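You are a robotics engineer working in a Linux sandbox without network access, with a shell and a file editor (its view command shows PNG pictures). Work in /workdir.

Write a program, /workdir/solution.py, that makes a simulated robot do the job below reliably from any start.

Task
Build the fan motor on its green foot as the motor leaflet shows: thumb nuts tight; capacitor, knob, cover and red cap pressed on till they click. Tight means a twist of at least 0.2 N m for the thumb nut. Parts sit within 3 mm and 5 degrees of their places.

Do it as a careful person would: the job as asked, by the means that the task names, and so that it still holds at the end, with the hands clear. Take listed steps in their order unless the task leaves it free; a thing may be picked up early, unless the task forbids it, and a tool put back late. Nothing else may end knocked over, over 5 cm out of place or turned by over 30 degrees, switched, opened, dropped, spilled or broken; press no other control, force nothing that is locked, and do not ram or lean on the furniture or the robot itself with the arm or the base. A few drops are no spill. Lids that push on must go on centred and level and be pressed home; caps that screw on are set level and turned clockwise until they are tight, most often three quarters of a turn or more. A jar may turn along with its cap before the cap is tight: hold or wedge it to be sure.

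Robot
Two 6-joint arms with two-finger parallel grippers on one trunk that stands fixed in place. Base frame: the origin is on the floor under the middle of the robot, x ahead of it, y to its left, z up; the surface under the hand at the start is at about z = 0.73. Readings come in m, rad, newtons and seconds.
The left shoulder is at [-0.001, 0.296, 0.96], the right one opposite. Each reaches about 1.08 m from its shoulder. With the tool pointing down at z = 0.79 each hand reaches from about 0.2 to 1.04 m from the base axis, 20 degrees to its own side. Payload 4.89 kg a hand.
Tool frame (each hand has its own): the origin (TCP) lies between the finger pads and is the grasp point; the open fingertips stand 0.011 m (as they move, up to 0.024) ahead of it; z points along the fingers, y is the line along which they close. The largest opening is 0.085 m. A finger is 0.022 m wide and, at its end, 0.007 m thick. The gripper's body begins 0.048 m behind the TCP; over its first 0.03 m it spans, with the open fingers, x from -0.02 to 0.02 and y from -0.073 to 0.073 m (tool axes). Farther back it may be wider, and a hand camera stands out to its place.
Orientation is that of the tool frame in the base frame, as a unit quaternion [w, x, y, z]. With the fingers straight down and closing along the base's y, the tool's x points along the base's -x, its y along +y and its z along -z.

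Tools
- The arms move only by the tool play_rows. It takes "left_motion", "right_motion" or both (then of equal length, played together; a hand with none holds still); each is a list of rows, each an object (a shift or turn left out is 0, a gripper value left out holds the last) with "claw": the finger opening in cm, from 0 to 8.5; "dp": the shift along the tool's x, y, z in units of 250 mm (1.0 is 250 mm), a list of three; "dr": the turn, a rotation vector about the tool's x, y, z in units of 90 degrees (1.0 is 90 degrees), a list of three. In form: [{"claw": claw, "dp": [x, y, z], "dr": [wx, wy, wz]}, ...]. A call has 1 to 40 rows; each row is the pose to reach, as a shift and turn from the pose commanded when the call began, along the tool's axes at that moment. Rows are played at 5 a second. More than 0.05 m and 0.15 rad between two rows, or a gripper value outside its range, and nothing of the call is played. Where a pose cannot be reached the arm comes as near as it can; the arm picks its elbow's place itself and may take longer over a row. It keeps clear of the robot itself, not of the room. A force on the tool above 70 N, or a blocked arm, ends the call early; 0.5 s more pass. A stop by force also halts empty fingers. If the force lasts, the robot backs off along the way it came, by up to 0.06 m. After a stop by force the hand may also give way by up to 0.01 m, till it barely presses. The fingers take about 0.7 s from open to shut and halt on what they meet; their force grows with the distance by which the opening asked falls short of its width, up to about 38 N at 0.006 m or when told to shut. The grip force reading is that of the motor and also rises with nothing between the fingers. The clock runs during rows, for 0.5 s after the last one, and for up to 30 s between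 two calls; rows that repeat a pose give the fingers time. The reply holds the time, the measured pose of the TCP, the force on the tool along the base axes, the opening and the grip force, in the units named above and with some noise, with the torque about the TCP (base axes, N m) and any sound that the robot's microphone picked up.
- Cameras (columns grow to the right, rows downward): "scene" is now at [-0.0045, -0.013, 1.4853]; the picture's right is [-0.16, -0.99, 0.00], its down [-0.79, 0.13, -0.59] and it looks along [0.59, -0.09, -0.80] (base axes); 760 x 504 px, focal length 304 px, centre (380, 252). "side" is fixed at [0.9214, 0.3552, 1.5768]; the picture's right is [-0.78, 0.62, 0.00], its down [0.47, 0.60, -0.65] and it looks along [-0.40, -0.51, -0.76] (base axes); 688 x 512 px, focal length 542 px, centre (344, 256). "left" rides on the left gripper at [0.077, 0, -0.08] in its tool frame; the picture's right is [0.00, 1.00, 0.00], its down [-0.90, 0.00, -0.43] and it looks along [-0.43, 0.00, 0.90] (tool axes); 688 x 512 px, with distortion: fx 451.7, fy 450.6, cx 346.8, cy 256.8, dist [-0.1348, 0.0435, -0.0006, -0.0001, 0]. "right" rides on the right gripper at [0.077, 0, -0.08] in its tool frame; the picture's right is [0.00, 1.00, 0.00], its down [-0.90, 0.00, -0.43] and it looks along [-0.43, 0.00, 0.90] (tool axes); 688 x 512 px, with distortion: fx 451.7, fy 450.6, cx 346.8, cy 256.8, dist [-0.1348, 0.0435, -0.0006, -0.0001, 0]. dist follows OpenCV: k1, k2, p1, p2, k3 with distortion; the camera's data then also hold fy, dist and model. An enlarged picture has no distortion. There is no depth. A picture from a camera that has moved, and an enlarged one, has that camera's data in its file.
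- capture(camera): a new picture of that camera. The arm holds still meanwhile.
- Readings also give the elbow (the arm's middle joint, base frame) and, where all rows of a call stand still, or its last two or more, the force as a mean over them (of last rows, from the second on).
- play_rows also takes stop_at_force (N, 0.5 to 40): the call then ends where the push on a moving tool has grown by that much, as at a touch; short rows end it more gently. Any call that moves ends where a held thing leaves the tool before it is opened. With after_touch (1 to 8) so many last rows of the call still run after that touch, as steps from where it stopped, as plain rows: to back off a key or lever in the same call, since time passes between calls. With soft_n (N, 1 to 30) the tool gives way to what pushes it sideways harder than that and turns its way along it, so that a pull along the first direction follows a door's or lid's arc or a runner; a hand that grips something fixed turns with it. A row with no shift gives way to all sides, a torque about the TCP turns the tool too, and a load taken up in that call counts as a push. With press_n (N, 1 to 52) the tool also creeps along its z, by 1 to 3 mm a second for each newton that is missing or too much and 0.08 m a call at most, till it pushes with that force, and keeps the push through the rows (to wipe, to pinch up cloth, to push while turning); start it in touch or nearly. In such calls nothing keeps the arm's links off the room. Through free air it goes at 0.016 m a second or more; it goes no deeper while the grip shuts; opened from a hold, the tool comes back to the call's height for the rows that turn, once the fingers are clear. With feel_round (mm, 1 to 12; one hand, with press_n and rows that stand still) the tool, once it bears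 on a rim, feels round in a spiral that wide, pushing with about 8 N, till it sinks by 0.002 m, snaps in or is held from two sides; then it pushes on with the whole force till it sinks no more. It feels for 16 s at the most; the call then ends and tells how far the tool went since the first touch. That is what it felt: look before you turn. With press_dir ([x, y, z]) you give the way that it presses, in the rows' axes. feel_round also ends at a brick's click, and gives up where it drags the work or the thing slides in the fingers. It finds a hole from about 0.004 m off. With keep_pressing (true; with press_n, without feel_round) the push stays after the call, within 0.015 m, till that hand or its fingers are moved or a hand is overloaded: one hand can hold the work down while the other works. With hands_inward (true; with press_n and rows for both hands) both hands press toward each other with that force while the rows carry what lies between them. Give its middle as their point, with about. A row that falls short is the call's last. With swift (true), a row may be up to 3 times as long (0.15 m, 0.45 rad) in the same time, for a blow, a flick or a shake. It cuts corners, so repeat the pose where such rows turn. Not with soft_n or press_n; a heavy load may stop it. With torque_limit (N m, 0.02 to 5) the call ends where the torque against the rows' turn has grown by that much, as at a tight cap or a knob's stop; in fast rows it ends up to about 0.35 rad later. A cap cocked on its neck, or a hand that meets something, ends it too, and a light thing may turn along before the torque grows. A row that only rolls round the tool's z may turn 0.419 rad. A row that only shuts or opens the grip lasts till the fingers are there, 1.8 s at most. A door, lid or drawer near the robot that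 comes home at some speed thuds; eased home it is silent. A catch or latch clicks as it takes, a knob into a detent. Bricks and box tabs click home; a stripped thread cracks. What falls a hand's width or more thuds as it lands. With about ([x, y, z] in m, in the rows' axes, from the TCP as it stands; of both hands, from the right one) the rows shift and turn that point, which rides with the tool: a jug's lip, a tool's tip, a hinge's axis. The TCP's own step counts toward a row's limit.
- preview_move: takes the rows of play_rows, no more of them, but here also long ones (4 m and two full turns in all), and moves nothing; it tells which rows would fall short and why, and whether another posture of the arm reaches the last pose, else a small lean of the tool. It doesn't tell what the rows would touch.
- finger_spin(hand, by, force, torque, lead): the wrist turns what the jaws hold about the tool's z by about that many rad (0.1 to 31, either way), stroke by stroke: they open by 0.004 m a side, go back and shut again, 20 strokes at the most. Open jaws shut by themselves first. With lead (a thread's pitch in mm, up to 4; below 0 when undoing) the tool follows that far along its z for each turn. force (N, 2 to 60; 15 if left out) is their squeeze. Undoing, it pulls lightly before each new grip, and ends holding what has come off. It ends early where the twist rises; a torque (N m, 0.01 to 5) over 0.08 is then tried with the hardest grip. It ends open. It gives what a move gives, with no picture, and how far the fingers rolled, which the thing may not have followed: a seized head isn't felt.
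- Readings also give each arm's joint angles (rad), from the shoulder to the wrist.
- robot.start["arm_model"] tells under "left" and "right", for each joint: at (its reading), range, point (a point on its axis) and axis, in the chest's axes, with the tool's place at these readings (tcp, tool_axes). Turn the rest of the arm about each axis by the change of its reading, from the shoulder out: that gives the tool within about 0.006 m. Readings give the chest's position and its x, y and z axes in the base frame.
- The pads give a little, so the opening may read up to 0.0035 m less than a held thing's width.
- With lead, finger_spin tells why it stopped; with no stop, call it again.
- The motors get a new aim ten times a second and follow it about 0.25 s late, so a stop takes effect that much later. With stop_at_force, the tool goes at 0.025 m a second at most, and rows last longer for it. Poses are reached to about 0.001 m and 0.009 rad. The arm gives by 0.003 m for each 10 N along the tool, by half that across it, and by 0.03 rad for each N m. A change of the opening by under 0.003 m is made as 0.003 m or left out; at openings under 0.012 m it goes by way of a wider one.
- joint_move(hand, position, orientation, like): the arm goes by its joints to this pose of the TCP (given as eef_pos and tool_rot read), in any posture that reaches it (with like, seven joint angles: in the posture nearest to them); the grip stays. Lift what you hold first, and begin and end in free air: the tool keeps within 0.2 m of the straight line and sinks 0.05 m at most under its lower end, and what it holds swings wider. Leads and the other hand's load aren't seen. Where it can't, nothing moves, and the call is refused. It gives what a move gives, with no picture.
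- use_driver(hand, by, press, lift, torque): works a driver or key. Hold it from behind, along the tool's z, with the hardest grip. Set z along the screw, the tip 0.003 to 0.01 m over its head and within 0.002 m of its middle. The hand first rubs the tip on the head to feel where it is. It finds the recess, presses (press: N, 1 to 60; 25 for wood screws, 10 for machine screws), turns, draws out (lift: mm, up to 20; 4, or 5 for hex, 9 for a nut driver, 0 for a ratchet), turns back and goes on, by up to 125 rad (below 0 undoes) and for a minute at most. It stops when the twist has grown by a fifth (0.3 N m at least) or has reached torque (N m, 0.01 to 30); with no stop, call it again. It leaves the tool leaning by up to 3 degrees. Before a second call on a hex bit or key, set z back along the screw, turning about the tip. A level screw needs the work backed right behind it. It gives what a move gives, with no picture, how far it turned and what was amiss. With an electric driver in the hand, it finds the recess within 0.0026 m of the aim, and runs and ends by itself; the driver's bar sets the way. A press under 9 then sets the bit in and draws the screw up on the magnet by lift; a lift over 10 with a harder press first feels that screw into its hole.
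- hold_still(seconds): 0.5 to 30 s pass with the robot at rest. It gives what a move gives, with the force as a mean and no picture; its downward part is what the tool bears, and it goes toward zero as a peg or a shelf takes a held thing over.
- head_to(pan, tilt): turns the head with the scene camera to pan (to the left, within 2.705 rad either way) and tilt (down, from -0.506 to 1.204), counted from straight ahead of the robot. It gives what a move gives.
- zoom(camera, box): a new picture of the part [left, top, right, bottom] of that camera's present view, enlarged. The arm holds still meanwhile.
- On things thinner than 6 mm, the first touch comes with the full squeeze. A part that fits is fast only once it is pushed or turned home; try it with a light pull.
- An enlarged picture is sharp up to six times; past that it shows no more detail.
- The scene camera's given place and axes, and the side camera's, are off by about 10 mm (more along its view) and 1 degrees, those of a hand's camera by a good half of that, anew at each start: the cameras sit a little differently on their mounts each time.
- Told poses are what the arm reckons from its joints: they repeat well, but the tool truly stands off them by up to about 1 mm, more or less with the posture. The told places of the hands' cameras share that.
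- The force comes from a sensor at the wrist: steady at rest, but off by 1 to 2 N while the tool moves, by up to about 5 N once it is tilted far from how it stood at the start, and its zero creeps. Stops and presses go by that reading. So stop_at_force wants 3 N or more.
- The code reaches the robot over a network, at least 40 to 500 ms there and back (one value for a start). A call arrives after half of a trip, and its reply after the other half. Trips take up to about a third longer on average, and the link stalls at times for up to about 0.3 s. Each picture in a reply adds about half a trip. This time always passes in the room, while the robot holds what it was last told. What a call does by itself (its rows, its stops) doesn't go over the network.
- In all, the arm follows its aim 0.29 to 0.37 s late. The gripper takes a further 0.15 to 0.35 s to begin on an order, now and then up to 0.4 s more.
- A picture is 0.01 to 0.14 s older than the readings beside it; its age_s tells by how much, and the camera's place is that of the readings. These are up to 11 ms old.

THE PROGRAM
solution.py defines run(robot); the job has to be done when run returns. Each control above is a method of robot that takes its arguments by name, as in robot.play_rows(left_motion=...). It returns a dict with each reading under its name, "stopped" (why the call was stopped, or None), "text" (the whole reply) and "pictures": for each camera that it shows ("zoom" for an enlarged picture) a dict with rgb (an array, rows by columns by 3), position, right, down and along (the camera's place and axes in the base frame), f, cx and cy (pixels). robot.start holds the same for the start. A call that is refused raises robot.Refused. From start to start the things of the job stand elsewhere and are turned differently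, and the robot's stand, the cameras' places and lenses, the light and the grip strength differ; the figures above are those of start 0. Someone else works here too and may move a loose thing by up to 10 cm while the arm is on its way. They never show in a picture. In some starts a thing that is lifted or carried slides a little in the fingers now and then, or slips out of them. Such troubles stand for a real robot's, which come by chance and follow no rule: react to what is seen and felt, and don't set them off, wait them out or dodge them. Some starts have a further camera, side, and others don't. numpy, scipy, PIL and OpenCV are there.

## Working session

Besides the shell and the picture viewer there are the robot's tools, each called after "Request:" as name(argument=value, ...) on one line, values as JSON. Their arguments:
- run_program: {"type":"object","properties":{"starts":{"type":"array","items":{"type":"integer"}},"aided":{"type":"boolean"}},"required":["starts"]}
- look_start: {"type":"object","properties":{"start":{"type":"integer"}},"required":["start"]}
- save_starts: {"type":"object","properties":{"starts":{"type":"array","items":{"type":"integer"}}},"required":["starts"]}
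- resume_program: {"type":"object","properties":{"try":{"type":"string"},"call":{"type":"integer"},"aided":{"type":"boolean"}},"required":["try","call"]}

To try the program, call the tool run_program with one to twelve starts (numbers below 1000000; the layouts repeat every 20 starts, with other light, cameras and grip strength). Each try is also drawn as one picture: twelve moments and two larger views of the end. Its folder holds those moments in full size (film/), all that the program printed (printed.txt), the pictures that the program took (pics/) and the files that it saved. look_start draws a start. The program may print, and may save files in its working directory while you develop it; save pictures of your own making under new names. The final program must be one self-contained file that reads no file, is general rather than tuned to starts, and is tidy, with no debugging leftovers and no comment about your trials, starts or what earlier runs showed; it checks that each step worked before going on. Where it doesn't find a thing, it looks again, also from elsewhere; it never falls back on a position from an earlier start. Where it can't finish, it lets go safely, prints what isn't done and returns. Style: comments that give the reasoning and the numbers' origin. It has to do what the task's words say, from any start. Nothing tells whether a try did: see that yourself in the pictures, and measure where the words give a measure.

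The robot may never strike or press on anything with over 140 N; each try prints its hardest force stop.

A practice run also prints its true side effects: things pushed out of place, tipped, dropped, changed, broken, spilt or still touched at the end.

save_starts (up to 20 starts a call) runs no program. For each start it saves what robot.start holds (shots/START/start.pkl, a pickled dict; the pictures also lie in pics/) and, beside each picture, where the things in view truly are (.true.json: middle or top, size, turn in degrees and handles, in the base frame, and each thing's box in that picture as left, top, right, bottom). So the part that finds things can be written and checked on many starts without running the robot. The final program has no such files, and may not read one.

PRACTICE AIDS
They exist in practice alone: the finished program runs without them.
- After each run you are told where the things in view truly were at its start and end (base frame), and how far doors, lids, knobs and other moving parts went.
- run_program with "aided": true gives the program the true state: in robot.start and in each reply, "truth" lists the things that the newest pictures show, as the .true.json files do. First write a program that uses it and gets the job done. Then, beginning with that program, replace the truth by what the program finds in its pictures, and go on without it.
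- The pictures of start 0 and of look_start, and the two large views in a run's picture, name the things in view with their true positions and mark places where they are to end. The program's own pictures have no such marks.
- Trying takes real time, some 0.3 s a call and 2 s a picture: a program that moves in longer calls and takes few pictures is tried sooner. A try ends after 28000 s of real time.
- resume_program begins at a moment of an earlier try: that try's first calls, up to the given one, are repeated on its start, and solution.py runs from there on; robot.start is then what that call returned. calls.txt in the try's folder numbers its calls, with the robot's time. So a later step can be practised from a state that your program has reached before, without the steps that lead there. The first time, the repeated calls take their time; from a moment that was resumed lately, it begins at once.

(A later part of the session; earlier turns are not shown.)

View /workdir/pics/end33b.png

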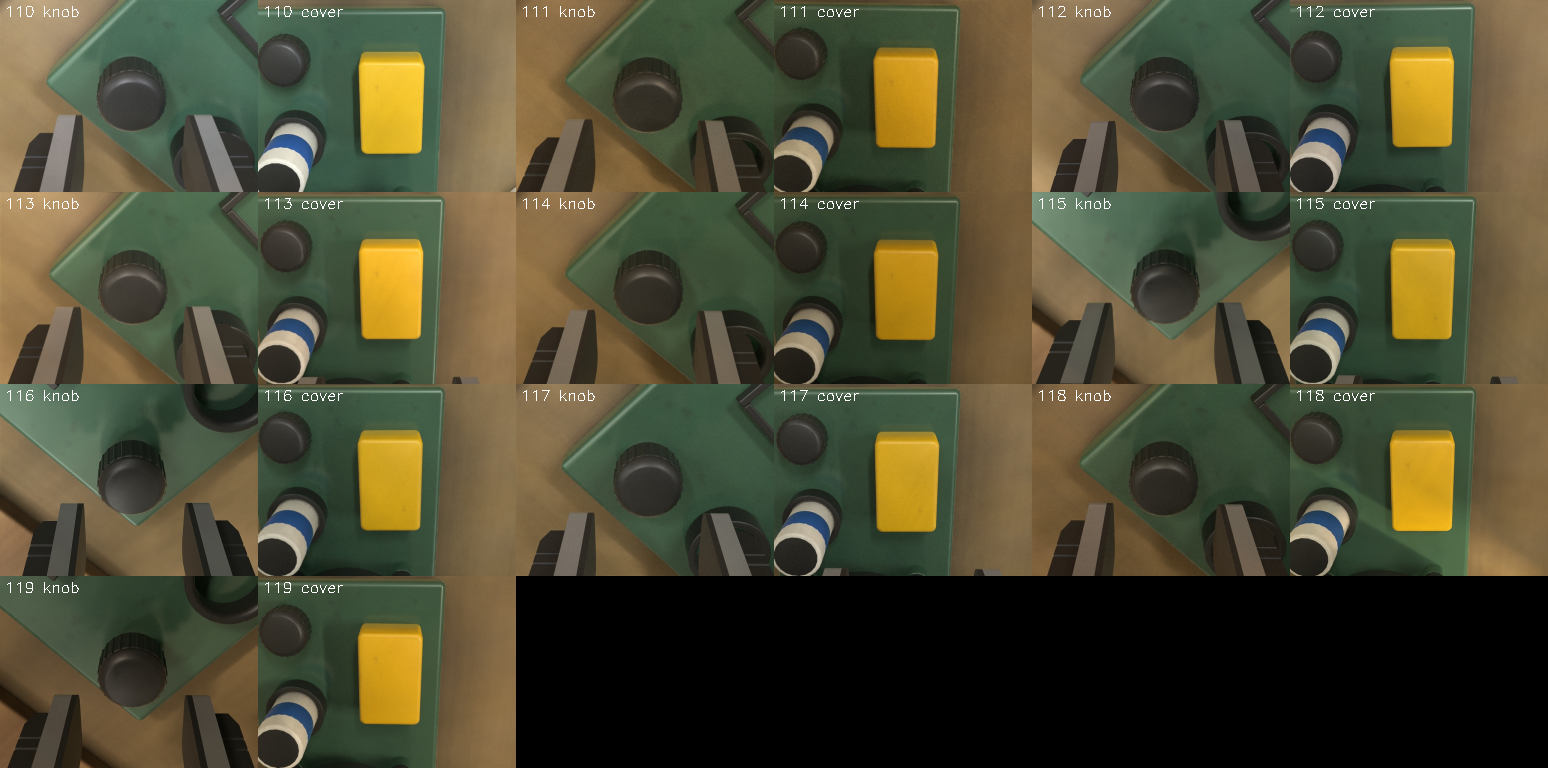

